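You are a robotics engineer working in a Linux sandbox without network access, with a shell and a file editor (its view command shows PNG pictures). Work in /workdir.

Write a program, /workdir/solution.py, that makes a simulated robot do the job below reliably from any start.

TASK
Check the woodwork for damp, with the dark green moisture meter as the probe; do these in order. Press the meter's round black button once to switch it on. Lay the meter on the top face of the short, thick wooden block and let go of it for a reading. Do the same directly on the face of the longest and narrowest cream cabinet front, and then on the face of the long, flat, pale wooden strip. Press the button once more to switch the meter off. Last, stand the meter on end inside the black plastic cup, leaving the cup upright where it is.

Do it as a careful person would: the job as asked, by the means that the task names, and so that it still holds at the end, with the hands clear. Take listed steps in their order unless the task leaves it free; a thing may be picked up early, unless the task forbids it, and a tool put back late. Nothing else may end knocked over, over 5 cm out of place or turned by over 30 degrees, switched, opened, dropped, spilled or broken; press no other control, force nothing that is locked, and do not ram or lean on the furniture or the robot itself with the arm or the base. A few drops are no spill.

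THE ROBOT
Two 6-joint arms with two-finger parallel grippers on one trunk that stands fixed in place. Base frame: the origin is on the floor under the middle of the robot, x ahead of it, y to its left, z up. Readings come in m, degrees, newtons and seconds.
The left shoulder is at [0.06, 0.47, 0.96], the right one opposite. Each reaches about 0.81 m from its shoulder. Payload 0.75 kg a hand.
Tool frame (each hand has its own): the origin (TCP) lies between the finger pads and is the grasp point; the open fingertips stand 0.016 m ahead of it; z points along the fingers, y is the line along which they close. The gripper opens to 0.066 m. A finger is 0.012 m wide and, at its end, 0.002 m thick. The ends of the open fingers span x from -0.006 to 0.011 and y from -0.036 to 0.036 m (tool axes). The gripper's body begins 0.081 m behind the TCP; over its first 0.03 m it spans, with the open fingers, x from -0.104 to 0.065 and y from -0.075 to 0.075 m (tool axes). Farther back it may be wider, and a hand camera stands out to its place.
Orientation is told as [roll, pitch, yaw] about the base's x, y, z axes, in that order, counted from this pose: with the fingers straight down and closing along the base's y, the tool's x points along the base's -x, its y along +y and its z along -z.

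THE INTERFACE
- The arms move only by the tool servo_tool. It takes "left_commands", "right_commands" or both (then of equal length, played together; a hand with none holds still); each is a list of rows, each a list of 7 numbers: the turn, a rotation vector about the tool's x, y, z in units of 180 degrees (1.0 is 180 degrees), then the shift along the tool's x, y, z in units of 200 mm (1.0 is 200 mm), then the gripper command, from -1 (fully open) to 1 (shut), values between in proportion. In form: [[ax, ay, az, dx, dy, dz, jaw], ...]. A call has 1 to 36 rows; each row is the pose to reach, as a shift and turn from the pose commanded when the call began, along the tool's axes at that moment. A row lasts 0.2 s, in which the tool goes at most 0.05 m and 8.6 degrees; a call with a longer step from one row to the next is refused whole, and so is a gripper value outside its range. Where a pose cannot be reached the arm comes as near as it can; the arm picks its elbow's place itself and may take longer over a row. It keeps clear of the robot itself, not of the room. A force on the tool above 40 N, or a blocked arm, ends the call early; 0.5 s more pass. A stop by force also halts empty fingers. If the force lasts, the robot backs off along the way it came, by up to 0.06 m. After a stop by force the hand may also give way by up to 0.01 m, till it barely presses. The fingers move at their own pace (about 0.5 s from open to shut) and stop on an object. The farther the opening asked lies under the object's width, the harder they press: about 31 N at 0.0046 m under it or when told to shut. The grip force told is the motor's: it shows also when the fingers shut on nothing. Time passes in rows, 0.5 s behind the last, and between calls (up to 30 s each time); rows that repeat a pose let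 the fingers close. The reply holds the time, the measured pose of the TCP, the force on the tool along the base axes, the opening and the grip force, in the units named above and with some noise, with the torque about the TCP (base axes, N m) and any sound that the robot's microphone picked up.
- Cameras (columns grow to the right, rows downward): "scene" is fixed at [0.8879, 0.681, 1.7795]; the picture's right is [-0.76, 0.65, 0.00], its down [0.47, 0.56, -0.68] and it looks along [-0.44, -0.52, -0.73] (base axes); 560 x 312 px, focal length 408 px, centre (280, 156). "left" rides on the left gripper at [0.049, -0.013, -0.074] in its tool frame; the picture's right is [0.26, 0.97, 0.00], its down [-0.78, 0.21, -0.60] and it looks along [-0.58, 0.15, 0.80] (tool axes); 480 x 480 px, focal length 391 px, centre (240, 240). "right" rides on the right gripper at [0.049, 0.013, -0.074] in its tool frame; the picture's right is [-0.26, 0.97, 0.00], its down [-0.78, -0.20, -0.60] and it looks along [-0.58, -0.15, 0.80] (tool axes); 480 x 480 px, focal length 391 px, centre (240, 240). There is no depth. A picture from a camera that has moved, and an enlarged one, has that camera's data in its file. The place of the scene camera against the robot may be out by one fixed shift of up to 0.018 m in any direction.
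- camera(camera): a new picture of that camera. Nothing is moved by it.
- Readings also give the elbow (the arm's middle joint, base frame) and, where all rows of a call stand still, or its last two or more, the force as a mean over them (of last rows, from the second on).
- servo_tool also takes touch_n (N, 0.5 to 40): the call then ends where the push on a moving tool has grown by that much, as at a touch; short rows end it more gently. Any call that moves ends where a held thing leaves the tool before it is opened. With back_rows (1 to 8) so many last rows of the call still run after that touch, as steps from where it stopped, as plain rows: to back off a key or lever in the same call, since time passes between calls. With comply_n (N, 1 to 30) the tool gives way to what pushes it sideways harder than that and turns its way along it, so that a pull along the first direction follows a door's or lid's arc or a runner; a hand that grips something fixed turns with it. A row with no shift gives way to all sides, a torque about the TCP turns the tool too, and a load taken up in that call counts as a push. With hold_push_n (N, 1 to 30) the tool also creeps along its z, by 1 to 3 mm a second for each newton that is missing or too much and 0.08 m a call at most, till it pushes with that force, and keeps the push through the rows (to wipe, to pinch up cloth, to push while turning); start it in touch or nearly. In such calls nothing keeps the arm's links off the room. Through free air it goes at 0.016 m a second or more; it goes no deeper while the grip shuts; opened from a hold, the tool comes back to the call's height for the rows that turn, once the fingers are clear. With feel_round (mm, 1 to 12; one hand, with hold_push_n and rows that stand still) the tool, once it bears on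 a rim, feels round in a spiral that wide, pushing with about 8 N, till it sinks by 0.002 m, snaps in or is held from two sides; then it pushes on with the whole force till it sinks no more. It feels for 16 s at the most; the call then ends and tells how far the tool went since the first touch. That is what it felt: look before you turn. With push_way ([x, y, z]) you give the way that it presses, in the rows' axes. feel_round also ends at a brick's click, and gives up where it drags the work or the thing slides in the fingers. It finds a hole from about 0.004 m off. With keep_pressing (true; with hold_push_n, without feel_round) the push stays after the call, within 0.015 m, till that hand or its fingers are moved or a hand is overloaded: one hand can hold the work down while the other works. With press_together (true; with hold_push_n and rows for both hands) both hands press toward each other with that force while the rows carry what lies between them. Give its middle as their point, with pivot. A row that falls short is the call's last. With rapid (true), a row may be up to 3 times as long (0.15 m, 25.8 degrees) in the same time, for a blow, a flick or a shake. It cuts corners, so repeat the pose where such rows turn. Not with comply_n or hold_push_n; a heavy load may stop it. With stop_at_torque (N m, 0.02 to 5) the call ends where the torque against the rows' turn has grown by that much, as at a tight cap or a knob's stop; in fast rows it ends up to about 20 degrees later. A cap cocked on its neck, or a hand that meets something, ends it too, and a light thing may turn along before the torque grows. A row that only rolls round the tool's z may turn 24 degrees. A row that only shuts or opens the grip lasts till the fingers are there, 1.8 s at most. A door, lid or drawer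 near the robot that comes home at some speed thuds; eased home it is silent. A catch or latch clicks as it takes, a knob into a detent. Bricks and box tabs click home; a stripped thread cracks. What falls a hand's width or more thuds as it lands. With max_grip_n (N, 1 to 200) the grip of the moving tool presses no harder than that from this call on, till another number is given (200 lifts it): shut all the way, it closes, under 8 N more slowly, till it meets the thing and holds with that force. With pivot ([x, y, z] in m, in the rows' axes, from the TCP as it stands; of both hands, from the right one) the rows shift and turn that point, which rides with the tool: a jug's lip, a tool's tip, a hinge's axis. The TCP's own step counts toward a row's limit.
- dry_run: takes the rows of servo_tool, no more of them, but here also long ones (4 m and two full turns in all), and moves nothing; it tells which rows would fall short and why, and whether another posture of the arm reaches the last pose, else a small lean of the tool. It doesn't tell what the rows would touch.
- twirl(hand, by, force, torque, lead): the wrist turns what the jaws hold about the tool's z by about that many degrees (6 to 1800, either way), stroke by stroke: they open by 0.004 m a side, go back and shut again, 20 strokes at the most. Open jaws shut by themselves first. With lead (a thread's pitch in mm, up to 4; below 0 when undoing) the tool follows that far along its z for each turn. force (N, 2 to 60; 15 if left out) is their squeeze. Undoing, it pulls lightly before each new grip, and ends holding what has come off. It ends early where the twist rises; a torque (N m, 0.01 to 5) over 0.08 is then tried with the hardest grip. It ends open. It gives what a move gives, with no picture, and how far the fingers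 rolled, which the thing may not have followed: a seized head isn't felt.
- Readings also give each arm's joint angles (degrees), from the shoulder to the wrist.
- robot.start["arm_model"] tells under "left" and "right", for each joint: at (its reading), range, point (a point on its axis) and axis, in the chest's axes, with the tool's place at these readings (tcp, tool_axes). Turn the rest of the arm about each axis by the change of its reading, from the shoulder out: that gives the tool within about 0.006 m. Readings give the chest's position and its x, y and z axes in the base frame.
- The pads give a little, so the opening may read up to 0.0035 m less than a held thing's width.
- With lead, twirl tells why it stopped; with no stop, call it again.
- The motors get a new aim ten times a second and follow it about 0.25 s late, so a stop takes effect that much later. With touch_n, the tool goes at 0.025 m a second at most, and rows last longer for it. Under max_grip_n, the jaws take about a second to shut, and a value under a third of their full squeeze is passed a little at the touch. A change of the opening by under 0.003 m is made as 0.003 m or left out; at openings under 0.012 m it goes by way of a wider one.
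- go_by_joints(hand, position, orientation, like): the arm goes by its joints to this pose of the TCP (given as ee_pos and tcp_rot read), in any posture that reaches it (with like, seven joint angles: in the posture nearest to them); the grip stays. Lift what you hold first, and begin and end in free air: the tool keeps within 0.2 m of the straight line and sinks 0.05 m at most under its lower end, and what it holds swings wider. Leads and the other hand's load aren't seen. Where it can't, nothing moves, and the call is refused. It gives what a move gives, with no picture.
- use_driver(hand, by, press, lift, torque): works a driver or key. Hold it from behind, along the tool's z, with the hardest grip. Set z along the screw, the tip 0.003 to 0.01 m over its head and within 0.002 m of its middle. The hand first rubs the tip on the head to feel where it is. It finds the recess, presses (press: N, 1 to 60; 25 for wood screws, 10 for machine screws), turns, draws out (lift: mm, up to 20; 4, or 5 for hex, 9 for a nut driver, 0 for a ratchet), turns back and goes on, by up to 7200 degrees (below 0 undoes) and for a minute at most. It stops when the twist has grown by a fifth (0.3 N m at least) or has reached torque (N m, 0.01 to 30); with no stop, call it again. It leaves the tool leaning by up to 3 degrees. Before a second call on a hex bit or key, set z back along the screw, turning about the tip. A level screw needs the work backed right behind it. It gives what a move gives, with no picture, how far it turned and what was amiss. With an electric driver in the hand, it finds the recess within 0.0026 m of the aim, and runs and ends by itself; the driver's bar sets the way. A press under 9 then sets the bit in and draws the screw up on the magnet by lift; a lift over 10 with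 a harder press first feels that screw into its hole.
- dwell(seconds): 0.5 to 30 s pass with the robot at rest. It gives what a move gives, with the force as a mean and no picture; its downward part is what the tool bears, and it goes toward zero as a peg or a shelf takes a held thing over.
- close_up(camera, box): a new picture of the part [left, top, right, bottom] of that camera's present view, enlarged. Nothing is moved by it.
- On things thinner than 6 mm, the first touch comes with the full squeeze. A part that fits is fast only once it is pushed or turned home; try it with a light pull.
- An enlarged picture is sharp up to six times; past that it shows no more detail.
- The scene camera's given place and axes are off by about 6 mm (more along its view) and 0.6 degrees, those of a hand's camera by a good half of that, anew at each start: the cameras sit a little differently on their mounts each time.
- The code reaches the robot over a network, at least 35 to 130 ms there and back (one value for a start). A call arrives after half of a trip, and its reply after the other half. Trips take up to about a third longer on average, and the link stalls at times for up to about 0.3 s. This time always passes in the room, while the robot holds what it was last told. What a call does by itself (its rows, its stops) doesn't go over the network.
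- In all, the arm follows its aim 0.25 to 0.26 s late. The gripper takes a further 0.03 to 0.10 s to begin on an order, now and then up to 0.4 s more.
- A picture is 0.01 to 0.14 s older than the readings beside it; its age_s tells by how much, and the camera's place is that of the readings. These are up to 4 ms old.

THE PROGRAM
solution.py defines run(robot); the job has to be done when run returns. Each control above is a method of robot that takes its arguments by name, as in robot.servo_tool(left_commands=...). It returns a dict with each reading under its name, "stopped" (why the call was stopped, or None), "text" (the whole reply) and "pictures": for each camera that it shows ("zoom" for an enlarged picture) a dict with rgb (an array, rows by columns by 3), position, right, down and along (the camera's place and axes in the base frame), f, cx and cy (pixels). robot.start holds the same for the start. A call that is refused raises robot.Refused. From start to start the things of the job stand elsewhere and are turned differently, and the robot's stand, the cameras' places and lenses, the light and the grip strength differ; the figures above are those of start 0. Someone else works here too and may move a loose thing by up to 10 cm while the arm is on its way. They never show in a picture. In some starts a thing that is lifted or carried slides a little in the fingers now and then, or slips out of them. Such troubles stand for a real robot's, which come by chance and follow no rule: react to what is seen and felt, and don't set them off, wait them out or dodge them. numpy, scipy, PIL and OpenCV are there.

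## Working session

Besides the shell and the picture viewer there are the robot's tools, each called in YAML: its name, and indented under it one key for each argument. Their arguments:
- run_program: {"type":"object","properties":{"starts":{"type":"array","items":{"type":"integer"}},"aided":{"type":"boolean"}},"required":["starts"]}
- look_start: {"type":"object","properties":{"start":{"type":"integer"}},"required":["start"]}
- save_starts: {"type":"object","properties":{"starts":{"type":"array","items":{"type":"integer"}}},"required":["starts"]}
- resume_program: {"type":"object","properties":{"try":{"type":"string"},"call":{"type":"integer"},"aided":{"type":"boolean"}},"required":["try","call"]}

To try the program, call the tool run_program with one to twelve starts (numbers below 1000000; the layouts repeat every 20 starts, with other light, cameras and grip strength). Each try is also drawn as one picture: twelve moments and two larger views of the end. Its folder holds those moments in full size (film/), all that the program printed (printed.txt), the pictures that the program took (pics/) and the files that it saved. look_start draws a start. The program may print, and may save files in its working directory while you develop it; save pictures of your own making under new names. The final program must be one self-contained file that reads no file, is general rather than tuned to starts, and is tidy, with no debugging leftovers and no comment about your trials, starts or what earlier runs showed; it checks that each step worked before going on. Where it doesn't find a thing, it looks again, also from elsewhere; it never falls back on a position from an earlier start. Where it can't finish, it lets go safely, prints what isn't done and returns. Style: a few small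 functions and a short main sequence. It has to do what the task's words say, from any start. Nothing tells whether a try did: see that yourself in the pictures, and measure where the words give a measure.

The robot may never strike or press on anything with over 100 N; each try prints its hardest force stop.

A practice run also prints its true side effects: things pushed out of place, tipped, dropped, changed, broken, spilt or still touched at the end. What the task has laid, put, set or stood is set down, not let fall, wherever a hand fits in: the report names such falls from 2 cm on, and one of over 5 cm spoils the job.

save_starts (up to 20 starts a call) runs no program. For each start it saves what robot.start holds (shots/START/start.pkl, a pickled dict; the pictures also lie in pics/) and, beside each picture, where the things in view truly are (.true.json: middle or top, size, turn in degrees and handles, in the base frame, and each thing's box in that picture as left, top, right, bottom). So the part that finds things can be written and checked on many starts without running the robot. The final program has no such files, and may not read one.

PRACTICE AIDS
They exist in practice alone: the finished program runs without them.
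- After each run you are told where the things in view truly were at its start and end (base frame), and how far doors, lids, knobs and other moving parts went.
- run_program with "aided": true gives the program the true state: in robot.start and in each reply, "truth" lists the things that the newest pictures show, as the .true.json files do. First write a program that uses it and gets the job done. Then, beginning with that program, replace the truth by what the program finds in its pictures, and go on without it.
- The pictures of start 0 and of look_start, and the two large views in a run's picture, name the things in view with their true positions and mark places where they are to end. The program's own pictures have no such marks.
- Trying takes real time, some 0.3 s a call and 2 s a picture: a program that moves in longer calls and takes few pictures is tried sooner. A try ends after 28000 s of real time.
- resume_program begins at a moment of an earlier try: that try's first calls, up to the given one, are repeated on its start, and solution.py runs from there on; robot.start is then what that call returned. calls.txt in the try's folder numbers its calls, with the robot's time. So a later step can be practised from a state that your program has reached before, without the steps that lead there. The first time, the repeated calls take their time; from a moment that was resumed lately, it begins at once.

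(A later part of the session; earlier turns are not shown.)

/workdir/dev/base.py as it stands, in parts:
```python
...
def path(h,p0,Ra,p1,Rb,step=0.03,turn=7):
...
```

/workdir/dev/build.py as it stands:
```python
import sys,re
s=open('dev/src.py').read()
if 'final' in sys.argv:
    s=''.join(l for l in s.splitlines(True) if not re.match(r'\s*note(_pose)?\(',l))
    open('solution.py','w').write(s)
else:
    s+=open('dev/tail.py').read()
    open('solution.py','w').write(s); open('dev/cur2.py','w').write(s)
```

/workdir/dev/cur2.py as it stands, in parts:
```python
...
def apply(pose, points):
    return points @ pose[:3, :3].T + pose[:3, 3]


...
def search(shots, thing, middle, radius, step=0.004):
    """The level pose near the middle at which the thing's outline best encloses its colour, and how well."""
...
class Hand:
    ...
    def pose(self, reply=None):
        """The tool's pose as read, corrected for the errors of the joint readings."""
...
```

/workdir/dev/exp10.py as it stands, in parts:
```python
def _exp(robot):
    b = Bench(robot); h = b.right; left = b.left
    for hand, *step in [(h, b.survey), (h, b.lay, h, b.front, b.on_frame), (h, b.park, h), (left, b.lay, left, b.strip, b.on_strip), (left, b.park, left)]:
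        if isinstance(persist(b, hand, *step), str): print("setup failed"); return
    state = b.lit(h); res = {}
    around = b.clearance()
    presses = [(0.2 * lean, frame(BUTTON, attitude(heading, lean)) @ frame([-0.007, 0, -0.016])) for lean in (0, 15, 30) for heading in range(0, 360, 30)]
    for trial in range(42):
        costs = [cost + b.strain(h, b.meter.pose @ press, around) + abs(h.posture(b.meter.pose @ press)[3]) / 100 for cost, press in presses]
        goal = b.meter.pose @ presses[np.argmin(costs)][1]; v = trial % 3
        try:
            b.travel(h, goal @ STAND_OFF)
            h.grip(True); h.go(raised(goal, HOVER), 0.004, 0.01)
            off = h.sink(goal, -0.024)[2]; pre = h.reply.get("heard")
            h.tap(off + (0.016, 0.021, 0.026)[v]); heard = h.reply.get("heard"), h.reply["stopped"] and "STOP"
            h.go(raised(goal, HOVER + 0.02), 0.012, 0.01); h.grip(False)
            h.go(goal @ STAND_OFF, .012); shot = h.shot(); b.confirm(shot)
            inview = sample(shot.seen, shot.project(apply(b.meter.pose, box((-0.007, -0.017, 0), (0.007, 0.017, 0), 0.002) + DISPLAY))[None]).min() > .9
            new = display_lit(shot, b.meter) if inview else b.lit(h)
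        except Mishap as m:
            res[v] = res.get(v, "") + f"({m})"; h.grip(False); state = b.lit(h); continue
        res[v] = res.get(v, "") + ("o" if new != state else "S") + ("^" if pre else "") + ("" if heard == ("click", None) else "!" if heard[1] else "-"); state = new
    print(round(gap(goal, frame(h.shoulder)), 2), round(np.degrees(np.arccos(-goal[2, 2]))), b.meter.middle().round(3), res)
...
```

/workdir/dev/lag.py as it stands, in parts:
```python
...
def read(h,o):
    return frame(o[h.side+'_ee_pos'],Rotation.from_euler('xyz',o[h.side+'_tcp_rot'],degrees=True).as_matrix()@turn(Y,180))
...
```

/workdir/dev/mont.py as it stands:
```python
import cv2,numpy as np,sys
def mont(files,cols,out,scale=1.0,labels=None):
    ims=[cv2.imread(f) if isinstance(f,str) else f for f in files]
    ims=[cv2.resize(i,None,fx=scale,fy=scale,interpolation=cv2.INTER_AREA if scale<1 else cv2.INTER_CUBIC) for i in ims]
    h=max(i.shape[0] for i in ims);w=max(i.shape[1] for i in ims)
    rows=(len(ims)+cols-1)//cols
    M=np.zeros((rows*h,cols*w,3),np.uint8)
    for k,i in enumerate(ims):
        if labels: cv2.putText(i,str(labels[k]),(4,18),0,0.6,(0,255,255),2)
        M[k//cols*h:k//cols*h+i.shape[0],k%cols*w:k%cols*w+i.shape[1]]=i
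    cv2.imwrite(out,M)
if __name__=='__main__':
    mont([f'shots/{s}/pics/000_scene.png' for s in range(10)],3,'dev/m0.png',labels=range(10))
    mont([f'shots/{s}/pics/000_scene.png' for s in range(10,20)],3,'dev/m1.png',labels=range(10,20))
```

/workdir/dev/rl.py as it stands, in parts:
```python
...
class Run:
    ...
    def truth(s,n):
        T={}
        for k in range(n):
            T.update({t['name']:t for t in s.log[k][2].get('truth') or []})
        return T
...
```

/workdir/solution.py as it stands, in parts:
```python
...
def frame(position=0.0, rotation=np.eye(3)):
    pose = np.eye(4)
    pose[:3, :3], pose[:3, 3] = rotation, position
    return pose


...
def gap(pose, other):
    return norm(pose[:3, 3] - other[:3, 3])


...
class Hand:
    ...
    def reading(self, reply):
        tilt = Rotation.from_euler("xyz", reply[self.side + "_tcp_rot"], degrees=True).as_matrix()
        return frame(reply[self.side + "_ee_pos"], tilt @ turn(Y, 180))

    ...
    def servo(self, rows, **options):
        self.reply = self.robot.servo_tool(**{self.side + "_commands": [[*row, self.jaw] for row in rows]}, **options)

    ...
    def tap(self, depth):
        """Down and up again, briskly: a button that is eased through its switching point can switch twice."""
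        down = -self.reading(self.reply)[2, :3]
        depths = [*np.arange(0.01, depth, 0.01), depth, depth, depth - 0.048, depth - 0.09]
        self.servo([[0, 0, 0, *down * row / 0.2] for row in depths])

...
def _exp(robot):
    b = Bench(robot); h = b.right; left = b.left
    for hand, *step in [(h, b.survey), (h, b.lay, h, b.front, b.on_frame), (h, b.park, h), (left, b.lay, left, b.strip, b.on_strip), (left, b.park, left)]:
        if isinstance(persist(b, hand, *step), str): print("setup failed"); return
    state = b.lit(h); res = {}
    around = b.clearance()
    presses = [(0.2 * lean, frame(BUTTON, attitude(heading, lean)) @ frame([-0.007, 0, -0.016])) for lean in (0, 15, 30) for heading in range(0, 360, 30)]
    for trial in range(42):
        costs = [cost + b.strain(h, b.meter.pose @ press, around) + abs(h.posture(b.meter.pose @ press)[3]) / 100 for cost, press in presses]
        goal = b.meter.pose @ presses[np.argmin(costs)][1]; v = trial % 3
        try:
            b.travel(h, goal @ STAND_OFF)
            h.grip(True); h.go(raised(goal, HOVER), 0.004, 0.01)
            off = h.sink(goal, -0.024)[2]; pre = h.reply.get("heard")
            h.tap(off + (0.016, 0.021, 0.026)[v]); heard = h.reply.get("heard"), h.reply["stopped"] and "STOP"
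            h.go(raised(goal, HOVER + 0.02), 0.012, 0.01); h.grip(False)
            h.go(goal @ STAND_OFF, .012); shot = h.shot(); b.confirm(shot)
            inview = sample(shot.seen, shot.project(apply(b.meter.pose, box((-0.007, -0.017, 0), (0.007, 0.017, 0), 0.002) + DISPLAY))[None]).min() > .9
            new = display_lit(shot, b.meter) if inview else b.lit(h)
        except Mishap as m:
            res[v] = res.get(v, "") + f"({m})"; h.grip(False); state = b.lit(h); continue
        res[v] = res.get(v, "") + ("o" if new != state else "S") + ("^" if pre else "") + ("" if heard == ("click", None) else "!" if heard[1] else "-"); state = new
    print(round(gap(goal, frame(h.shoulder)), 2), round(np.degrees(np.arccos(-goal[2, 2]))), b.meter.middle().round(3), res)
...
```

run_program:
  starts: [225,230,147,185,210,205]
  aided: true

```text
start 225: the program ran to its end; ended at 915 s after 573 calls; force stops 0; side effects: none; picture: runs/034_start225/film.png
truly, at the start (base frame, m): moisture meter button middle [0.443, -0.235, 0.889], slid to -0.0 (shut 0.0, open 0.004); moisture meter middle [0.456, -0.229, 0.871], turned -65.0 degrees; glued corner block middle [0.663, -0.247, 0.877], turned 124.0 degrees; narrow cabinet front middle [0.455, 0.228, 0.848], turned 88.0 degrees; maple stile middle [0.468, 0.08, 0.859], turned 89.0 degrees; black plastic cup middle [0.605, -0.129, 0.887], turned 90.0 degrees; right hinge arm middle [0.366, -0.289, 0.89], turned to -0.0 degrees (shut 0.0, open 80.0); short cabinet front middle [0.521, 0.142, 0.829], turned 89.0 degrees
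truly, at the end (base frame, m): moisture meter button middle [0.455, 0.005, 0.9], slid to -0.0 (shut 0.0, open 0.004); moisture meter middle [0.456, 0.02, 0.882], turned -4.0 degrees; glued corner block middle [0.663, -0.247, 0.877], turned 124.0 degrees; narrow cabinet front middle [0.455, 0.228, 0.848], turned 88.0 degrees; maple stile middle [0.469, 0.081, 0.859], turned 89.0 degrees; black plastic cup middle [0.605, -0.129, 0.887], turned 90.0 degrees; short cabinet front middle [0.521, 0.142, 0.829], turned 89.0 degrees; right hinge arm middle [0.366, -0.289, 0.89], turned to -0.0 degrees (shut 0.0, open 80.0); kitchen plan middle [0.775, -0.002, 0.83], its own corners [[0.923, -0.241, 0.82], [1.056, 0.005, 0.82], [0.627, 0.238, 0.847], [0.5, -0.009, 0.859]], 100% lying open
truly, parts that move: moisture meter button slides from 0 (shut) to 4 (open) mm: -0 at the start, -0 to 3 on the way, -0 at the end; right hinge arm turns from 0 (shut) to 80 (open) degrees: -0 at the start, -0 to -0 on the way, -0 at the end; left hinge arm turns from 0 (shut) to 80 (open) degrees: -0 at the start, -0 to -0 on the way, -0 at the end
0.62 15 [0.454 0.02  0.88 ] {0: 'oooooooooooo^-oo', 1: 'oooooooooooooo', 2: 'oooooooooooooo'}

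start 230: the program ran to its end; ended at 918 s after 553 calls; force stops 0; side effects: none; picture: runs/034_start230/film.png
truly, at the start (base frame, m): moisture meter button middle [0.438, -0.227, 0.889], slid to -0.0 (shut 0.0, open 0.004); moisture meter middle [0.452, -0.232, 0.871], turned -108.0 degrees; glued corner block middle [0.744, -0.269, 0.877], turned 25.0 degrees; narrow cabinet front middle [0.455, 0.228, 0.848], turned 88.0 degrees; maple stile middle [0.468, 0.081, 0.859], turned 89.0 degrees; black plastic cup middle [0.605, -0.128, 0.887], turned 90.0 degrees; right hinge arm middle [0.367, -0.289, 0.89], turned to -0.0 degrees (shut 0.0, open 80.0); short cabinet front middle [0.521, 0.142, 0.829], turned 89.0 degrees
truly, at the end (base frame, m): moisture meter button middle [0.446, 0.041, 0.9], slid to -0.0 (shut 0.0, open 0.004); moisture meter middle [0.448, 0.027, 0.882], turned -174.0 degrees; glued corner block middle [0.744, -0.269, 0.877], turned 25.0 degrees; narrow cabinet front middle [0.455, 0.228, 0.848], turned 88.0 degrees; maple stile middle [0.466, 0.083, 0.859], turned 89.0 degrees; black plastic cup middle [0.605, -0.128, 0.887], turned 90.0 degrees; short cabinet front middle [0.521, 0.142, 0.829], turned 89.0 degrees; right hinge arm middle [0.367, -0.289, 0.89], turned to -0.0 degrees (shut 0.0, open 80.0); kitchen plan middle [0.774, -0.002, 0.83], its own corners [[0.922, -0.241, 0.82], [1.055, 0.006, 0.82], [0.626, 0.238, 0.847], [0.497, -0.009, 0.854]], 100% lying open
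truly, parts that move: moisture meter button slides from 0 (shut) to 4 (open) mm: -0 at the start, -0 to -0 on the way, -0 at the end; right hinge arm turns from 0 (shut) to 80 (open) degrees: -0 at the start, -0 to -0 on the way, -0 at the end; left hinge arm turns from 0 (shut) to 80 (open) degrees: -0 at the start, -0 to -0 on the way, -0 at the end
0.64 30 [0.455 0.026 0.879] {0: 'ooooooooSooooo', 1: 'oooooooooooooS', 2: 'oooooooooooooo'}

start 147: the program ran to its end; ended at 901 s after 583 calls; force stops 0; side effects: none; picture: runs/034_start147/film.png
truly, at the start (base frame, m): moisture meter button middle [0.465, -0.21, 0.889], slid to -0.0 (shut 0.0, open 0.004); moisture meter middle [0.466, -0.225, 0.871], turned -176.0 degrees; glued corner block middle [0.646, -0.255, 0.877], turned 87.0 degrees; narrow cabinet front middle [0.405, 0.228, 0.848], turned 88.0 degrees; maple stile middle [0.418, 0.081, 0.859], turned 89.0 degrees; black plastic cup middle [0.555, -0.128, 0.887], turned 90.0 degrees; right hinge arm middle [0.317, -0.289, 0.89], turned to -0.0 degrees (shut 0.0, open 80.0); short cabinet front middle [0.471, 0.142, 0.829], turned 89.0 degrees
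truly, at the end (base frame, m): moisture meter button middle [0.408, 0.036, 0.9], slid to -0.0 (shut 0.0, open 0.004); moisture meter middle [0.408, 0.022, 0.882], turned -177.0 degrees; glued corner block middle [0.646, -0.255, 0.877], turned 87.0 degrees; narrow cabinet front middle [0.405, 0.228, 0.848], turned 88.0 degrees; maple stile middle [0.419, 0.082, 0.859], turned 89.0 degrees; black plastic cup middle [0.555, -0.128, 0.887], turned 90.0 degrees; short cabinet front middle [0.471, 0.142, 0.829], turned 89.0 degrees; right hinge arm middle [0.317, -0.289, 0.89], turned to -0.0 degrees (shut 0.0, open 80.0); kitchen plan middle [0.725, -0.001, 0.83], its own corners [[0.873, -0.241, 0.82], [1.006, 0.006, 0.82], [0.577, 0.238, 0.847], [0.45, -0.008, 0.859]], 100% lying open
truly, parts that move: moisture meter button slides from 0 (shut) to 4 (open) mm: -0 at the start, -0 to -0 on the way, -0 at the end; right hinge arm turns from 0 (shut) to 80 (open) degrees: -0 at the start, -0 to -0 on the way, -0 at the end; left hinge arm turns from 0 (shut) to 80 (open) degrees: -0 at the start, -0 to -0 on the way, -0 at the end
0.62 30 [0.412 0.024 0.877] {0: 'oooooooooooooo', 1: 'oooSoooooooooo', 2: 'oooooooooooooo'}

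start 185: the program ran to its end; ended at 886 s after 579 calls; force stops 0; side effects: none; picture: runs/034_start185/film.png
truly, at the start (base frame, m): moisture meter button middle [0.443, -0.235, 0.889], slid to -0.0 (shut 0.0, open 0.004); moisture meter middle [0.456, -0.229, 0.871], turned -65.0 degrees; glued corner block middle [0.663, -0.247, 0.877], turned 124.0 degrees; narrow cabinet front middle [0.455, 0.228, 0.848], turned 88.0 degrees; maple stile middle [0.468, 0.08, 0.859], turned 89.0 degrees; black plastic cup middle [0.605, -0.129, 0.887], turned 90.0 degrees; right hinge arm middle [0.366, -0.289, 0.89], turned to -0.0 degrees (shut 0.0, open 80.0); short cabinet front middle [0.521, 0.142, 0.829], turned 89.0 degrees
truly, at the end (base frame, m): moisture meter button middle [0.455, -0.001, 0.9], slid to -0.0 (shut 0.0, open 0.004); moisture meter middle [0.456, 0.013, 0.882], turned -2.0 degrees; glued corner block middle [0.663, -0.247, 0.877], turned 124.0 degrees; narrow cabinet front middle [0.455, 0.228, 0.848], turned 88.0 degrees; maple stile middle [0.469, 0.081, 0.859], turned 89.0 degrees; black plastic cup middle [0.605, -0.129, 0.887], turned 90.0 degrees; right hinge arm middle [0.366, -0.289, 0.89], turned to -0.0 degrees (shut 0.0, open 80.0); short cabinet front middle [0.521, 0.142, 0.829], turned 89.0 degrees; kitchen plan middle [0.775, -0.002, 0.83], its own corners [[0.923, -0.241, 0.82], [1.056, 0.005, 0.82], [0.628, 0.238, 0.847], [0.5, -0.008, 0.859]], 100% lying open
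truly, parts that move: moisture meter button slides from 0 (shut) to 4 (open) mm: -0 at the start, -0 to 4 on the way, -0 at the end; right hinge arm turns from 0 (shut) to 80 (open) degrees: -0 at the start, -0 to -0 on the way, -0 at the end; left hinge arm turns from 0 (shut) to 80 (open) degrees: -0 at the start, -0 to -0 on the way, -0 at the end
0.61 30 [0.454 0.013 0.88 ] {0: 'oooooooooooooo', 1: 'oo^-ooooooo^-ooooo', 2: 'oooooooooooo^-oo'}

start 210: the program ran to its end; ended at 954 s after 564 calls; force stops 0; side effects: none; picture: runs/034_start210/film.png
truly, at the start (base frame, m): moisture meter button middle [0.438, -0.228, 0.889], slid to -0.0 (shut 0.0, open 0.004); moisture meter middle [0.452, -0.232, 0.871], turned -108.0 degrees; glued corner block middle [0.744, -0.269, 0.877], turned 25.0 degrees; narrow cabinet front middle [0.455, 0.228, 0.848], turned 88.0 degrees; maple stile middle [0.468, 0.08, 0.859], turned 89.0 degrees; black plastic cup middle [0.605, -0.129, 0.887], turned 90.0 degrees; right hinge arm middle [0.366, -0.289, 0.89], turned to -0.0 degrees (shut 0.0, open 80.0); short cabinet front middle [0.521, 0.142, 0.829], turned 89.0 degrees
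truly, at the end (base frame, m): moisture meter button middle [0.443, 0.031, 0.9], slid to -0.0 (shut 0.0, open 0.004); moisture meter middle [0.445, 0.017, 0.882], turned -175.0 degrees; glued corner block middle [0.744, -0.269, 0.877], turned 25.0 degrees; narrow cabinet front middle [0.455, 0.228, 0.848], turned 88.0 degrees; maple stile middle [0.469, 0.082, 0.859], turned 89.0 degrees; black plastic cup middle [0.605, -0.129, 0.887], turned 90.0 degrees; short cabinet front middle [0.521, 0.142, 0.829], turned 89.0 degrees; right hinge arm middle [0.366, -0.289, 0.89], turned to -0.0 degrees (shut 0.0, open 80.0); kitchen plan middle [0.775, -0.002, 0.83], its own corners [[0.923, -0.241, 0.82], [1.056, 0.005, 0.82], [0.628, 0.238, 0.847], [0.5, -0.008, 0.859]], 100% lying open
truly, parts that move: moisture meter button slides from 0 (shut) to 4 (open) mm: -0 at the start, -0 to -0 on the way, -0 at the end; right hinge arm turns from 0 (shut) to 80 (open) degrees: -0 at the start, -0 to -0 on the way, -0 at the end; left hinge arm turns from 0 (shut) to 80 (open) degrees: -0 at the start, -0 to -0 on the way, -0 at the end
0.63 30 [0.449 0.016 0.877] {0: 'oooooooooooooo', 1: 'oooooooooooooo', 2: 'oooooooooooooo'}

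start 205: the program ran to its end; ended at 891 s after 579 calls; force stops 1, the hardest at 40 N; side effects: none; picture: runs/034_start205/film.png
truly, at the start (base frame, m): moisture meter button middle [0.443, -0.235, 0.889], slid to -0.0 (shut 0.0, open 0.004); moisture meter middle [0.456, -0.229, 0.871], turned -65.0 degrees; glued corner block middle [0.663, -0.247, 0.877], turned 124.0 degrees; narrow cabinet front middle [0.455, 0.228, 0.848], turned 88.0 degrees; maple stile middle [0.468, 0.08, 0.859], turned 89.0 degrees; black plastic cup middle [0.605, -0.129, 0.887], turned 90.0 degrees; right hinge arm middle [0.366, -0.289, 0.89], turned to -0.0 degrees (shut 0.0, open 80.0); short cabinet front middle [0.521, 0.142, 0.829], turned 89.0 degrees
truly, at the end (base frame, m): moisture meter button middle [0.46, -0.004, 0.9], slid to -0.0 (shut 0.0, open 0.004); moisture meter middle [0.461, 0.01, 0.882], turned -5.0 degrees; glued corner block middle [0.663, -0.247, 0.877], turned 124.0 degrees; narrow cabinet front middle [0.455, 0.228, 0.848], turned 88.0 degrees; maple stile middle [0.469, 0.081, 0.859], turned 89.0 degrees; black plastic cup middle [0.605, -0.129, 0.887], turned 90.0 degrees; right hinge arm middle [0.366, -0.289, 0.89], turned to -0.0 degrees (shut 0.0, open 80.0); short cabinet front middle [0.521, 0.142, 0.829], turned 89.0 degrees; kitchen plan middle [0.775, -0.002, 0.83], its own corners [[0.923, -0.241, 0.82], [1.056, 0.005, 0.82], [0.627, 0.237, 0.847], [0.5, -0.009, 0.859]], 100% lying open
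truly, parts that move: moisture meter button slides from 0 (shut) to 4 (open) mm: -0 at the start, -0 to 4 on the way, -0 at the end; right hinge arm turns from 0 (shut) to 80 (open) degrees: -0 at the start, -0 to -0 on the way, -0 at the end; left hinge arm turns from 0 (shut) to 80 (open) degrees: -0 at the start, -0 to -0 on the way, -0 at the end
0.61 30 [0.459 0.01  0.88 ] {0: 'oSoooooooooooo', 1: 'oooooooo^-oooooo', 2: 'oooooooooo^-oooS'}
```

```bash
cd /workdir; cat > dev/t40.py <<'E'
import sys; sys.path.insert(0,'dev')
from rl import *
import re
for f in sorted(glob.glob('runs/034*')):
    r=Run(f[5:]); log=r.log; h=r.h['right']
    res=eval(re.search(r'\{.*\}',open(f+'/printed.txt').read()).group())
    seq={v:re.findall(r'[oS][\^\-!]*',s) for v,s in res.items()}
    k=0; rows=[]
    for n,(name,kw,o) in enumerate(log):
        c=kw.get('right_commands')
        if c and len(c)>3 and c[-3]==c[-4] and c[-1][-1]>0 and c[-1][5]<0 and norm(c[-1][3:6])>0:
            T=r.truth(n); b=np.array(T['moisture meter button']['handles'][0])
            p0=apply(h.pose(log[n-1][2]),np.array([.007,0,.016])); p1=apply(h.pose(o),np.array([.007,0,.016]))
            out=seq[k%3][k//3]; k+=1
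            rows.append([*(p0-b)*1000, len(c), norm(c[-3][3:6])*200, *(p1-b)*1000, o['t']-log[n-1][2]['t']])
            if out!='o': print(f[5:],n+1,out,np.round(rows[-1],1),log[n-1][2]['right_force'])
    rows=np.array(rows); print('   mean',rows.mean(0).round(1),'sd',rows.std(0).round(1))
E
python3 dev/t40.py
```

```text
034_start147 241 S [ 3.1  2.4 16.2  8.  41.9  1.4  0.7 32.6  2.2] [0.3, 0.1, 4.5]
   mean [ 2.8  2.5 14.9  7.6 40.4  1.6  1.  36.8  2.1] sd [ 0.8  0.8  3.   0.6  5.3  0.8  1.  13.2  0.1]
034_start185 174 o^- [-1.5  0.4  1.3  6.  20.3 -4.  -0.9 77.5  1.9] [23.4, 25.9, 5.4]
034_start185 402 o^- [-3.9  0.2  1.7  6.  21.6 -5.9 -1.5 73.   2.2] [22.5, 25.7, 5.7]
034_start185 509 o^- [-3.6 -0.9  1.5  6.  24.7 -4.7 -3.4 81.9  1.9] [23.7, 27.9, 4.4]
   mean [-3.6 -0.7 15.7  7.2 37.1 -5.4 -2.8 51.8  2. ] sd [ 2.2  2.9  7.   0.8  8.3  2.3  2.6 20.7  0.2]
034_start205 164 S [-4.2 -0.5 16.8  7.  34.1 -4.4 -1.3 43.2  2. ] [4.1, 4.5, 6.4]
034_start205 369 o^- [-4.3 -0.3  1.   5.  19.4 -7.3 -3.8 87.5  1.7] [22.8, 26.9, 5.6]
034_start205 445 o^- [-4.5 -0.6  1.5  6.  25.2 -6.2 -0.3 83.1  1.9] [23.7, 27.4, 4.6]
034_start205 574 S [-1.6  1.  20.6  8.  48.  -2.2 -2.4 31.5  2.1] [2.4, 3.9, 6.0]
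   mean [-3.4 -0.1 15.8  7.3 38.  -5.2 -2.2 51.9  2.1] sd [ 1.1  1.1  6.2  0.8  7.9  1.6  1.6 19.4  0.1]
   mean [ 4.2 -0.3 14.4  7.6 40.8  2.3 -1.4 36.7  2.2] sd [1.1 0.9 1.7 0.5 4.7 1.3 1.1 4.6 0.1]
034_start225 483 o^- [-2.9  1.3  1.1  5.  16.2 -5.9 -1.7 79.   1.8] [21.1, 25.3, 5.5]
   mean [-3.   0.3 16.   7.2 38.  -5.1 -1.8 50.2  2.1] sd [ 1.7  1.7  6.4  0.9  8.9  2.   2.4 19.2  0.2]
034_start230 380 S [ 7.5  0.  12.6  7.  31.1  5.2 -0.5 52.8  2. ] [6.0, 7.2, 4.5]
034_start230 539 S [ 7.   0.2 13.9  7.  38.3  4.2  1.7 48.3  2. ] [3.8, 4.9, 5.1]
   mean [ 6.4  1.2 15.8  7.5 40.   4.9  0.9 47.1  2.1] sd [0.9 0.7 2.4 0.5 5.  1.  1.  5.4 0.1]
```

```bash
cd /workdir; cat dev/exp5.py dev/exp6.py; for d in runs/01[5-7]_*; do echo $d; head -c 600 $d/printed.txt; done
```

```text
Z=np.array([0,0,1.])
def run(robot):
    a=B(robot); h='right'
    LOG.append(dict(robot.start))
    a.move('left',(0.3,0.45,1.15),ori(0,0))
    m=a.thing('moisture meter'); b=np.array(a.thing('moisture meter button')['handles'][0])
    R=ori(20,0); tip=np.array([.003,0,.016])
    a.go(h,b+.04*Z-R@tip,R,2,tag='hover'); a.look(); a.grip(h,1)
    a.go(h,b+.008*Z-R@tip,R,2,tag='near'); a.look()
    a.go(h,b-.012*Z-R@tip,R,step=.002,touch_n=10,tag='press'); a.look(); print(a.r['text'][-300:])
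    a.go(h,b+.05*Z-R@tip,R,tag='up'); a.grip(h,-1); a.look()
    m=a.thing('moisture meter'); az=m['yaw']+90; c=np.array(m['centre']); u=np.array([np.cos(np.radians(az)),np.sin(np.radians(az)),0])
    R=ori(az,30); g=c-.038*u-.002*Z-R@tip
    a.go(h,g+.06*Z,R,2,tag='hover'); a.look()
    a.go(h,g+.025*Z,R,2,tag='hover2'); a.look()
    a.go(h,g,R,2,step=.008,tag='down'); a.look()
    a.grip(h,1); a.look()
    p,Rg=a.pose(h); m=a.thing('moisture meter'); rel=Rg.T@(m['centre']-p)
    a.go(h,g+.02*Z,R,step=.01,tag='lift'); a.look()
    a.go(h,g+.1*Z,R,tag='lift'); a.look(); a.look('scene')
    B_=np.array(a.thing('glued corner block')['centre'])+(.019+.013)*Z
    R=ori(8,30); g=B_-R@rel
    a.go(h,g+.06*Z,R,2,tag='over'); a.look()
    a.go(h,g+.012*Z,R,2,tag='over2'); a.look()
    a.go(h,g-.01*Z,R,step=.002,touch_n=5,tag='touch'); a.look(); a.zoom('scene',[100,110,210,175])
    a.grip(h,-1); a.look()
    a.go(h,g+.05*Z,R,tag='up'); a.look()
    save()
Z=np.array([0,0,1.])
def run(robot):
    a=B(robot); h='right'
    LOG.append(dict(robot.start))
    a.move('left',(0.3,0.45,1.15),ori(0,0))
    tip=np.array([.003,0,.014]); c0=None
    for tilt,off,dz in ((0,0,0),(0,.015,0),(30,0,0),(30,.015,0),(30,.028,0),(0,.03,-.003)):
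        print('==',tilt,off,dz)
        m=a.thing('moisture meter'); az=m['yaw']+90; c=np.array(m['centre']); u=np.array([np.cos(np.radians(az)),np.sin(np.radians(az)),0])
        R=ori(az,tilt); g=c-off*u+dz*Z-R@tip
        a.go(h,g+.06*Z,R,2,tag='QQ'); a.go(h,g+.025*Z,R,2,tag='QQ')
        a.go(h,g,R,2,step=.008,tag='QQ')
        a.grip(h,1); a.look()
        p,Rg=a.pose(h); m=a.thing('moisture meter'); print('rel',np.round(Rg.T@(m['centre']-p)*1000))
        for dz in (.03,.05):
            a.go(h,g+dz*Z,R,step=.006,tag='lift'); a.look()
        a.r=robot.dwell(seconds=2); a.look()
        p,Rg=a.pose(h); m=a.thing('moisture meter'); print('rel',np.round(Rg.T@(m['centre']-p)*1000),m['tilt'])
        a.go(h,g+.004*Z,R,2,step=.006,tag='down')
        a.grip(h,-1)
        a.go(h,g+.07*Z,R,tag='QQ'); a.look()
    save()
runs/015_start55
0 ok; 1 SAME; 2 ok; 3 ok; 4 ok; 5 ok; 6 ok; 7 ok; 8 SAME; 9 ok; 10 SAME; 11 SAME; 12 SAME; 13 ok; 14 ok; 15 ok; 16 ok; 17 ok; 18 SAME; 19 ok; runs/015_start59
0 ok; 1 ok; 2 ok; 3 ok; 4 ok; 5 ok; Traceback (most recent call last):
  File "<frozen runpy>", line 203, in _run_module_as_main
  File "<frozen runpy>", line 88, in _run_code
  File "solution.py", line 928, in run
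    try: _run(_Rec(robot))
         ~~~~^^^^^^^^^^^^^
  File "solution.py", line 946, in _exp
    h.move(raised(h.pose(), -0.004), 0.004)
    ~~~~~~^^^^^^^^^^^^^^^^^^^^^^^^^^^^^^^^^
  File "solution.py", line 473, in move
    raise Mishap("the arm was stopped on its way")
runs/016_start55
0 ok ; 1 ok ('click', 'stopped in row 3 (right hand): the force on the tool passed its limit at 40 N (the readings are from after the stop); the commanded pose is now the measured one'); 2 ok ('click', 'stopped in row 3 (right hand): the force on the tool passed its limit at 40 N (the readings are from after the stop); the commanded pose is now the measured one'); 3 SAME ('click', 'stopped in row 3 (right hand): the force on the tool passed its limit at 40 N (the readings are from after the stop); the commanded pose is now the measured one'); 4 ok ('click', 'stopped in row 3 (right hand): the runs/016_start59
0 ok ; 1 ok ; 2 ok ('click', 'stopped in row 3 (right hand): the force on the tool passed its limit at 40 N (the readings are from after the stop); the commanded pose is now the measured one'); 3 ok ; 4 ok ; 5 ok ; 6 ok ; 7 ok ; 8 ok ('click', 'stopped in row 3 (right hand): the force on the tool passed its limit at 40 N (the readings are from after the stop); the commanded pose is now the measured one'); 9 ok ('click', 'stopped in row 3 (right hand): the force on the tool passed its limit at 40 N (the readings are from after the stop); the commanded pose is now the measured one'); 10 ok ; 11 runs/016_start75
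0 SAME ('click', 'stopped in row 3 (right hand): the force on the tool passed its limit at 40 N (the readings are from after the stop); the commanded pose is now the measured one'); 1 ok ('click', 'stopped in row 3 (right hand): the force on the tool passed its limit at 40 N (the readings are from after the stop); the commanded pose is now the measured one'); 2 ok ; 3 ok ('click', 'stopped in row 3 (right hand): the force on the tool passed its limit at 40 N (the readings are from after the stop); the commanded pose is now the measured one'); 4 ok ('click', 'stopped in row 3 (right hand): the runs/017_start42
solution.py:318: RuntimeWarning: invalid value encountered in scalar divide
  note("display", round(dark / light, 2))
0 SAME ; 1 SAME ; 2 SAME ; 3 SAME ; 4 SAME ; 5 SAME ; 6 SAME ; 7 SAME ; 8 SAME ; 9 SAME ; 10 SAME ; 11 SAME ; 12 SAME ; 13 SAME ; 14 SAME ; 15 SAME ; 16 SAME ; 17 SAME ; 18 SAME ; 19 SAME ; 20 SAME ; 21 SAME ; 22 SAME ; 23 SAME ; 24 ok ; runs/017_start55
0 ok ; 1 ok ; 2 ok ; 3 ok ; 4 ok ; 5 ok ; 6 ok ; 7 ok ; 8 ok ; 9 ok ; 10 ok ; 11 ok ; 12 ok ; 13 ok ; 14 ok ; 15 ok ('click', 'STOP'); 16 ok ; 17 ok ; 18 ok ; 19 ok ; 20 ok ; 21 ok ; 22 ok ; 23 ok ; 24 ok ; runs/017_start59
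0 ok ; 1 ok ; 2 ok ; 3 ok ; 4 ok ; 5 ok ; 6 ok ; 7 ok ; 8 ok ; 9 ok ; 10 ok ; 11 ok ; 12 ok ; 13 ok ; 14 ok ; 15 ok ; 16 ok ; 17 ok ; 18 ok ; 19 ok ; 20 ok ; 21 ok ; 22 ok ; 23 ok ; 24 ok ; runs/017_start75
0 ok ; 1 ok ; 2 ok ; 3 ok ; 4 ok ; 5 ok ; 6 ok ; 7 ok ; 8 ok ; 9 ok ; 10 ok ; 11 ok ('click', 'STOP'); 12 ok ; 13 ok ; 14 ok ; 15 ok ; 16 ok ; 17 ok ; 18 ok ('click', 'STOP'); 19 ok ; 20 ok ; 21 ok ; 22 ok ; 23 ok ; 24 ok ; 
```

```bash
cd /workdir; python3 - <<'E'
s=open('dev/exp10.py').read()
s=s.replace("h.tap(off + (0.016, 0.021, 0.026)[v]);","_tap(h, off + 0.018, (0.014, 0.019, 0.026)[v]);").replace("range(42)","range(60)")
s+='''
def _tap(self, depth, step):
    down = -self.reading(self.reply)[2, :3]
    depths = [*np.arange(depth, 0.002, -step)[::-1], depth, depth - 0.048, depth - 0.09]
    self.servo([[0, 0, 0, *down * row / 0.2] for row in depths])
'''
open('dev/exp11.py','w').write(s)
E
python3 dev/build.py; cat dev/exp11.py >> solution.py
```

```text
(no output)
```

run_program:
  starts: [230,147,205,225,210,185]
  aided: true

```text
start 230: the program ran to its end; ended at 1198 s after 754 calls; force stops 0; side effects: none; picture: runs/035_start230/film.png
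truly, at the start (base frame, m): moisture meter button middle [0.438, -0.227, 0.889], slid to -0.0 (shut 0.0, open 0.004); moisture meter middle [0.452, -0.232, 0.871], turned -108.0 degrees; glued corner block middle [0.744, -0.269, 0.877], turned 25.0 degrees; narrow cabinet front middle [0.455, 0.228, 0.848], turned 88.0 degrees; maple stile middle [0.468, 0.081, 0.859], turned 89.0 degrees; black plastic cup middle [0.605, -0.128, 0.887], turned 90.0 degrees; right hinge arm middle [0.367, -0.289, 0.89], turned to -0.0 degrees (shut 0.0, open 80.0); short cabinet front middle [0.521, 0.142, 0.829], turned 89.0 degrees
truly, at the end (base frame, m): moisture meter button middle [0.435, 0.027, 0.9], slid to -0.0 (shut 0.0, open 0.004); moisture meter middle [0.437, 0.012, 0.882], turned -173.0 degrees; glued corner block middle [0.744, -0.269, 0.877], turned 25.0 degrees; narrow cabinet front middle [0.455, 0.228, 0.848], turned 88.0 degrees; maple stile middle [0.468, 0.081, 0.859], turned 89.0 degrees; black plastic cup middle [0.605, -0.128, 0.887], turned 90.0 degrees; short cabinet front middle [0.521, 0.142, 0.829], turned 89.0 degrees; right hinge arm middle [0.367, -0.289, 0.89], turned to -0.0 degrees (shut 0.0, open 80.0); kitchen plan middle [0.774, -0.002, 0.83], its own corners [[0.923, -0.241, 0.82], [1.055, 0.006, 0.82], [0.626, 0.237, 0.847], [0.499, -0.009, 0.859]], 100% lying open
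truly, parts that move: moisture meter button slides from 0 (shut) to 4 (open) mm: -0 at the start, -0 to -0 on the way, -0 at the end; right hinge arm turns from 0 (shut) to 80 (open) degrees: -0 at the start, -0 to -0 on the way, -0 at the end; left hinge arm turns from 0 (shut) to 80 (open) degrees: -0 at the start, -0 to -0 on the way, -0 at the end
0.63 30 [0.445 0.013 0.879] {0: 'oooooooooooooooooooo', 1: 'oooooooooooooooooooo', 2: 'oooooooooooooooooooo'}

start 147: the program ran to its end; ended at 1164 s after 783 calls; force stops 0; side effects: none; picture: runs/035_start147/film.png
truly, at the start (base frame, m): moisture meter button middle [0.465, -0.21, 0.889], slid to -0.0 (shut 0.0, open 0.004); moisture meter middle [0.466, -0.225, 0.871], turned -176.0 degrees; glued corner block middle [0.646, -0.255, 0.877], turned 87.0 degrees; narrow cabinet front middle [0.405, 0.228, 0.848], turned 88.0 degrees; maple stile middle [0.418, 0.081, 0.859], turned 89.0 degrees; black plastic cup middle [0.555, -0.128, 0.887], turned 90.0 degrees; right hinge arm middle [0.317, -0.289, 0.89], turned to -0.0 degrees (shut 0.0, open 80.0); short cabinet front middle [0.471, 0.142, 0.829], turned 89.0 degrees
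truly, at the end (base frame, m): moisture meter button middle [0.402, 0.037, 0.9], slid to -0.0 (shut 0.0, open 0.004); moisture meter middle [0.403, 0.022, 0.882], turned -174.0 degrees; glued corner block middle [0.646, -0.255, 0.877], turned 87.0 degrees; narrow cabinet front middle [0.405, 0.228, 0.848], turned 88.0 degrees; maple stile middle [0.418, 0.081, 0.859], turned 89.0 degrees; black plastic cup middle [0.555, -0.128, 0.887], turned 90.0 degrees; short cabinet front middle [0.471, 0.142, 0.829], turned 89.0 degrees; right hinge arm middle [0.317, -0.289, 0.89], turned to -0.0 degrees (shut 0.0, open 80.0); kitchen plan middle [0.725, -0.002, 0.83], its own corners [[0.873, -0.241, 0.82], [1.006, 0.006, 0.82], [0.577, 0.238, 0.847], [0.45, -0.009, 0.859]], 100% lying open
truly, parts that move: moisture meter button slides from 0 (shut) to 4 (open) mm: -0 at the start, -0 to 4 on the way, -0 at the end; right hinge arm turns from 0 (shut) to 80 (open) degrees: -0 at the start, -0 to -0 on the way, -0 at the end; left hinge arm turns from 0 (shut) to 80 (open) degrees: -0 at the start, -0 to -0 on the way, -0 at the end
0.61 30 [0.406 0.024 0.878] {0: 'oooooooooooooooooooo', 1: 'oooo^-oooooooooooooooo^-', 2: 'ooooooooooo^-oooo^-ooooo'}

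start 205: the program ran to its end; ended at 1173 s after 785 calls; force stops 2, the hardest at 40 N; side effects: none; picture: runs/035_start205/film.png
truly, at the start (base frame, m): moisture meter button middle [0.443, -0.235, 0.889], slid to -0.0 (shut 0.0, open 0.004); moisture meter middle [0.456, -0.229, 0.871], turned -65.0 degrees; glued corner block middle [0.663, -0.247, 0.877], turned 124.0 degrees; narrow cabinet front middle [0.455, 0.228, 0.848], turned 88.0 degrees; maple stile middle [0.468, 0.08, 0.859], turned 89.0 degrees; black plastic cup middle [0.605, -0.129, 0.887], turned 90.0 degrees; right hinge arm middle [0.366, -0.289, 0.89], turned to -0.0 degrees (shut 0.0, open 80.0); short cabinet front middle [0.521, 0.142, 0.829], turned 89.0 degrees
truly, at the end (base frame, m): moisture meter button middle [0.459, -0.005, 0.9], slid to -0.0 (shut 0.0, open 0.004); moisture meter middle [0.461, 0.01, 0.882], turned -7.0 degrees; glued corner block middle [0.663, -0.247, 0.877], turned 124.0 degrees; narrow cabinet front middle [0.455, 0.228, 0.848], turned 88.0 degrees; maple stile middle [0.468, 0.081, 0.859], turned 89.0 degrees; black plastic cup middle [0.605, -0.129, 0.887], turned 90.0 degrees; right hinge arm middle [0.366, -0.289, 0.89], turned to -0.0 degrees (shut 0.0, open 80.0); short cabinet front middle [0.521, 0.142, 0.829], turned 89.0 degrees; kitchen plan middle [0.775, -0.002, 0.83], its own corners [[0.923, -0.241, 0.82], [1.056, 0.005, 0.82], [0.626, 0.237, 0.847], [0.5, -0.009, 0.859]], 100% lying open
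truly, parts that move: moisture meter button slides from 0 (shut) to 4 (open) mm: -0 at the start, -0 to 4 on the way, -0 at the end; right hinge arm turns from 0 (shut) to 80 (open) degrees: -0 at the start, -0 to -0 on the way, -0 at the end; left hinge arm turns from 0 (shut) to 80 (open) degrees: -0 at the start, -0 to -0 on the way, -0 at the end
[101 192s] MISHAP the meter slipped from the fingers
0.61 30 [0.459 0.01  0.881] {0: 'ooooo^-ooooooooooooooo', 1: 'oooooooooooooooooooo', 2: 'ooooooooooooooooo^-ooo'}

start 225: the program ran to its end; ended at 1181 s after 770 calls; force stops 0; side effects: none; picture: runs/035_start225/film.png
truly, at the start (base frame, m): moisture meter button middle [0.443, -0.235, 0.889], slid to -0.0 (shut 0.0, open 0.004); moisture meter middle [0.456, -0.229, 0.871], turned -65.0 degrees; glued corner block middle [0.663, -0.247, 0.877], turned 124.0 degrees; narrow cabinet front middle [0.455, 0.228, 0.848], turned 88.0 degrees; maple stile middle [0.468, 0.08, 0.859], turned 89.0 degrees; black plastic cup middle [0.605, -0.129, 0.887], turned 90.0 degrees; right hinge arm middle [0.366, -0.289, 0.89], turned to -0.0 degrees (shut 0.0, open 80.0); short cabinet front middle [0.521, 0.142, 0.829], turned 89.0 degrees
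truly, at the end (base frame, m): moisture meter button middle [0.461, -0.001, 0.9], slid to -0.0 (shut 0.0, open 0.004); moisture meter middle [0.462, 0.013, 0.882], turned -4.0 degrees; glued corner block middle [0.663, -0.247, 0.877], turned 124.0 degrees; narrow cabinet front middle [0.455, 0.228, 0.848], turned 88.0 degrees; maple stile middle [0.468, 0.081, 0.859], turned 89.0 degrees; black plastic cup middle [0.605, -0.129, 0.887], turned 90.0 degrees; short cabinet front middle [0.521, 0.142, 0.829], turned 89.0 degrees; right hinge arm middle [0.366, -0.289, 0.89], turned to -0.0 degrees (shut 0.0, open 80.0); kitchen plan middle [0.775, -0.002, 0.83], its own corners [[0.923, -0.241, 0.82], [1.055, 0.005, 0.82], [0.626, 0.237, 0.847], [0.5, -0.009, 0.859]], 100% lying open
truly, parts that move: moisture meter button slides from 0 (shut) to 4 (open) mm: -0 at the start, -0 to 4 on the way, -0 at the end; right hinge arm turns from 0 (shut) to 80 (open) degrees: -0 at the start, -0 to -0 on the way, -0 at the end; left hinge arm turns from 0 (shut) to 80 (open) degrees: -0 at the start, -0 to -0 on the way, -0 at the end
0.62 15 [0.46  0.013 0.881] {0: 'oooooo^-ooooo^-ooooooooo^-', 1: 'oooo^-ooooooo^-ooo^-oo^-o^-ooo', 2: 'oooooooooooooo^-oooooo'}

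start 210: the program ran to its end; ended at 1267 s after 772 calls; force stops 0; side effects: none; picture: runs/035_start210/film.png
truly, at the start (base frame, m): moisture meter button middle [0.438, -0.228, 0.889], slid to -0.0 (shut 0.0, open 0.004); moisture meter middle [0.452, -0.232, 0.871], turned -108.0 degrees; glued corner block middle [0.744, -0.269, 0.877], turned 25.0 degrees; narrow cabinet front middle [0.455, 0.228, 0.848], turned 88.0 degrees; maple stile middle [0.468, 0.08, 0.859], turned 89.0 degrees; black plastic cup middle [0.605, -0.129, 0.887], turned 90.0 degrees; right hinge arm middle [0.366, -0.289, 0.89], turned to -0.0 degrees (shut 0.0, open 80.0); short cabinet front middle [0.521, 0.142, 0.829], turned 89.0 degrees
truly, at the end (base frame, m): moisture meter button middle [0.436, 0.013, 0.9], slid to -0.0 (shut 0.0, open 0.004); moisture meter middle [0.437, -0.001, 0.882], turned -176.0 degrees; glued corner block middle [0.744, -0.269, 0.877], turned 25.0 degrees; narrow cabinet front middle [0.455, 0.228, 0.848], turned 88.0 degrees; maple stile middle [0.468, 0.081, 0.859], turned 89.0 degrees; black plastic cup middle [0.605, -0.129, 0.887], turned 90.0 degrees; right hinge arm middle [0.366, -0.289, 0.89], turned to -0.0 degrees (shut 0.0, open 80.0); short cabinet front middle [0.521, 0.142, 0.829], turned 89.0 degrees; kitchen plan middle [0.774, -0.002, 0.83], its own corners [[0.923, -0.241, 0.82], [1.055, 0.005, 0.82], [0.626, 0.237, 0.847], [0.499, -0.009, 0.859]], 100% lying open
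truly, parts that move: moisture meter button slides from 0 (shut) to 4 (open) mm: -0 at the start, -0 to -0 on the way, -0 at the end; right hinge arm turns from 0 (shut) to 80 (open) degrees: -0 at the start, -0 to -0 on the way, -0 at the end; left hinge arm turns from 0 (shut) to 80 (open) degrees: -0 at the start, -0 to -0 on the way, -0 at the end
0.61 30 [ 0.443 -0.002  0.877] {0: 'oooooooooooooooooooo', 1: 'oooooooooooooooooooo', 2: 'oooooooooooooooooooo'}

start 185: the program ran to its end; ended at 1139 s after 768 calls; force stops 0; side effects: none; picture: runs/035_start185/film.png
truly, at the start (base frame, m): moisture meter button middle [0.443, -0.235, 0.889], slid to -0.0 (shut 0.0, open 0.004); moisture meter middle [0.456, -0.229, 0.871], turned -65.0 degrees; glued corner block middle [0.663, -0.247, 0.877], turned 124.0 degrees; narrow cabinet front middle [0.455, 0.228, 0.848], turned 88.0 degrees; maple stile middle [0.468, 0.08, 0.859], turned 89.0 degrees; black plastic cup middle [0.605, -0.129, 0.887], turned 90.0 degrees; right hinge arm middle [0.366, -0.289, 0.89], turned to -0.0 degrees (shut 0.0, open 80.0); short cabinet front middle [0.521, 0.142, 0.829], turned 89.0 degrees
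truly, at the end (base frame, m): moisture meter button middle [0.456, -0.001, 0.9], slid to -0.0 (shut 0.0, open 0.004); moisture meter middle [0.457, 0.014, 0.882], turned -3.0 degrees; glued corner block middle [0.663, -0.247, 0.877], turned 124.0 degrees; narrow cabinet front middle [0.455, 0.228, 0.848], turned 88.0 degrees; maple stile middle [0.468, 0.081, 0.859], turned 89.0 degrees; black plastic cup middle [0.605, -0.129, 0.887], turned 90.0 degrees; right hinge arm middle [0.366, -0.289, 0.89], turned to -0.0 degrees (shut 0.0, open 80.0); short cabinet front middle [0.521, 0.142, 0.829], turned 89.0 degrees; kitchen plan middle [0.775, -0.002, 0.83], its own corners [[0.923, -0.241, 0.82], [1.056, 0.005, 0.82], [0.627, 0.237, 0.847], [0.5, -0.009, 0.859]], 100% lying open
truly, parts that move: moisture meter button slides from 0 (shut) to 4 (open) mm: -0 at the start, -0 to 1.2 on the way, -0 at the end; right hinge arm turns from 0 (shut) to 80 (open) degrees: -0 at the start, -0 to -0 on the way, -0 at the end; left hinge arm turns from 0 (shut) to 80 (open) degrees: -0 at the start, -0 to -0 on the way, -0 at the end
0.61 30 [0.454 0.013 0.882] {0: 'oooooooooooooooooooo', 1: 'oooooooooooooooooooo', 2: 'oooooooooooooooooooo'}
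```

```bash
cd /workdir; python3 - <<'E'
s=open('dev/exp11.py').read()
s=s.replace("_tap(h, off + 0.018, (0.014, 0.019, 0.026)[v]);","g = gap(goal, frame(h.shoulder)); _tap(h, off + g * (0.03, 0.025, 0.022)[v], g * (0.03, 0.04, 0.03)[v]);")
s=s.replace("[(h, b.survey), (h, b.lay, h, b.front, b.on_frame), (h, b.park, h), (left, b.lay, left, b.strip, b.on_strip), (left, b.park, left)]","[(h, b.survey)]")
open('dev/exp12.py','w').write(s)
E
python3 dev/build.py; cat dev/exp12.py >> solution.py
```

```text
(no output)
```

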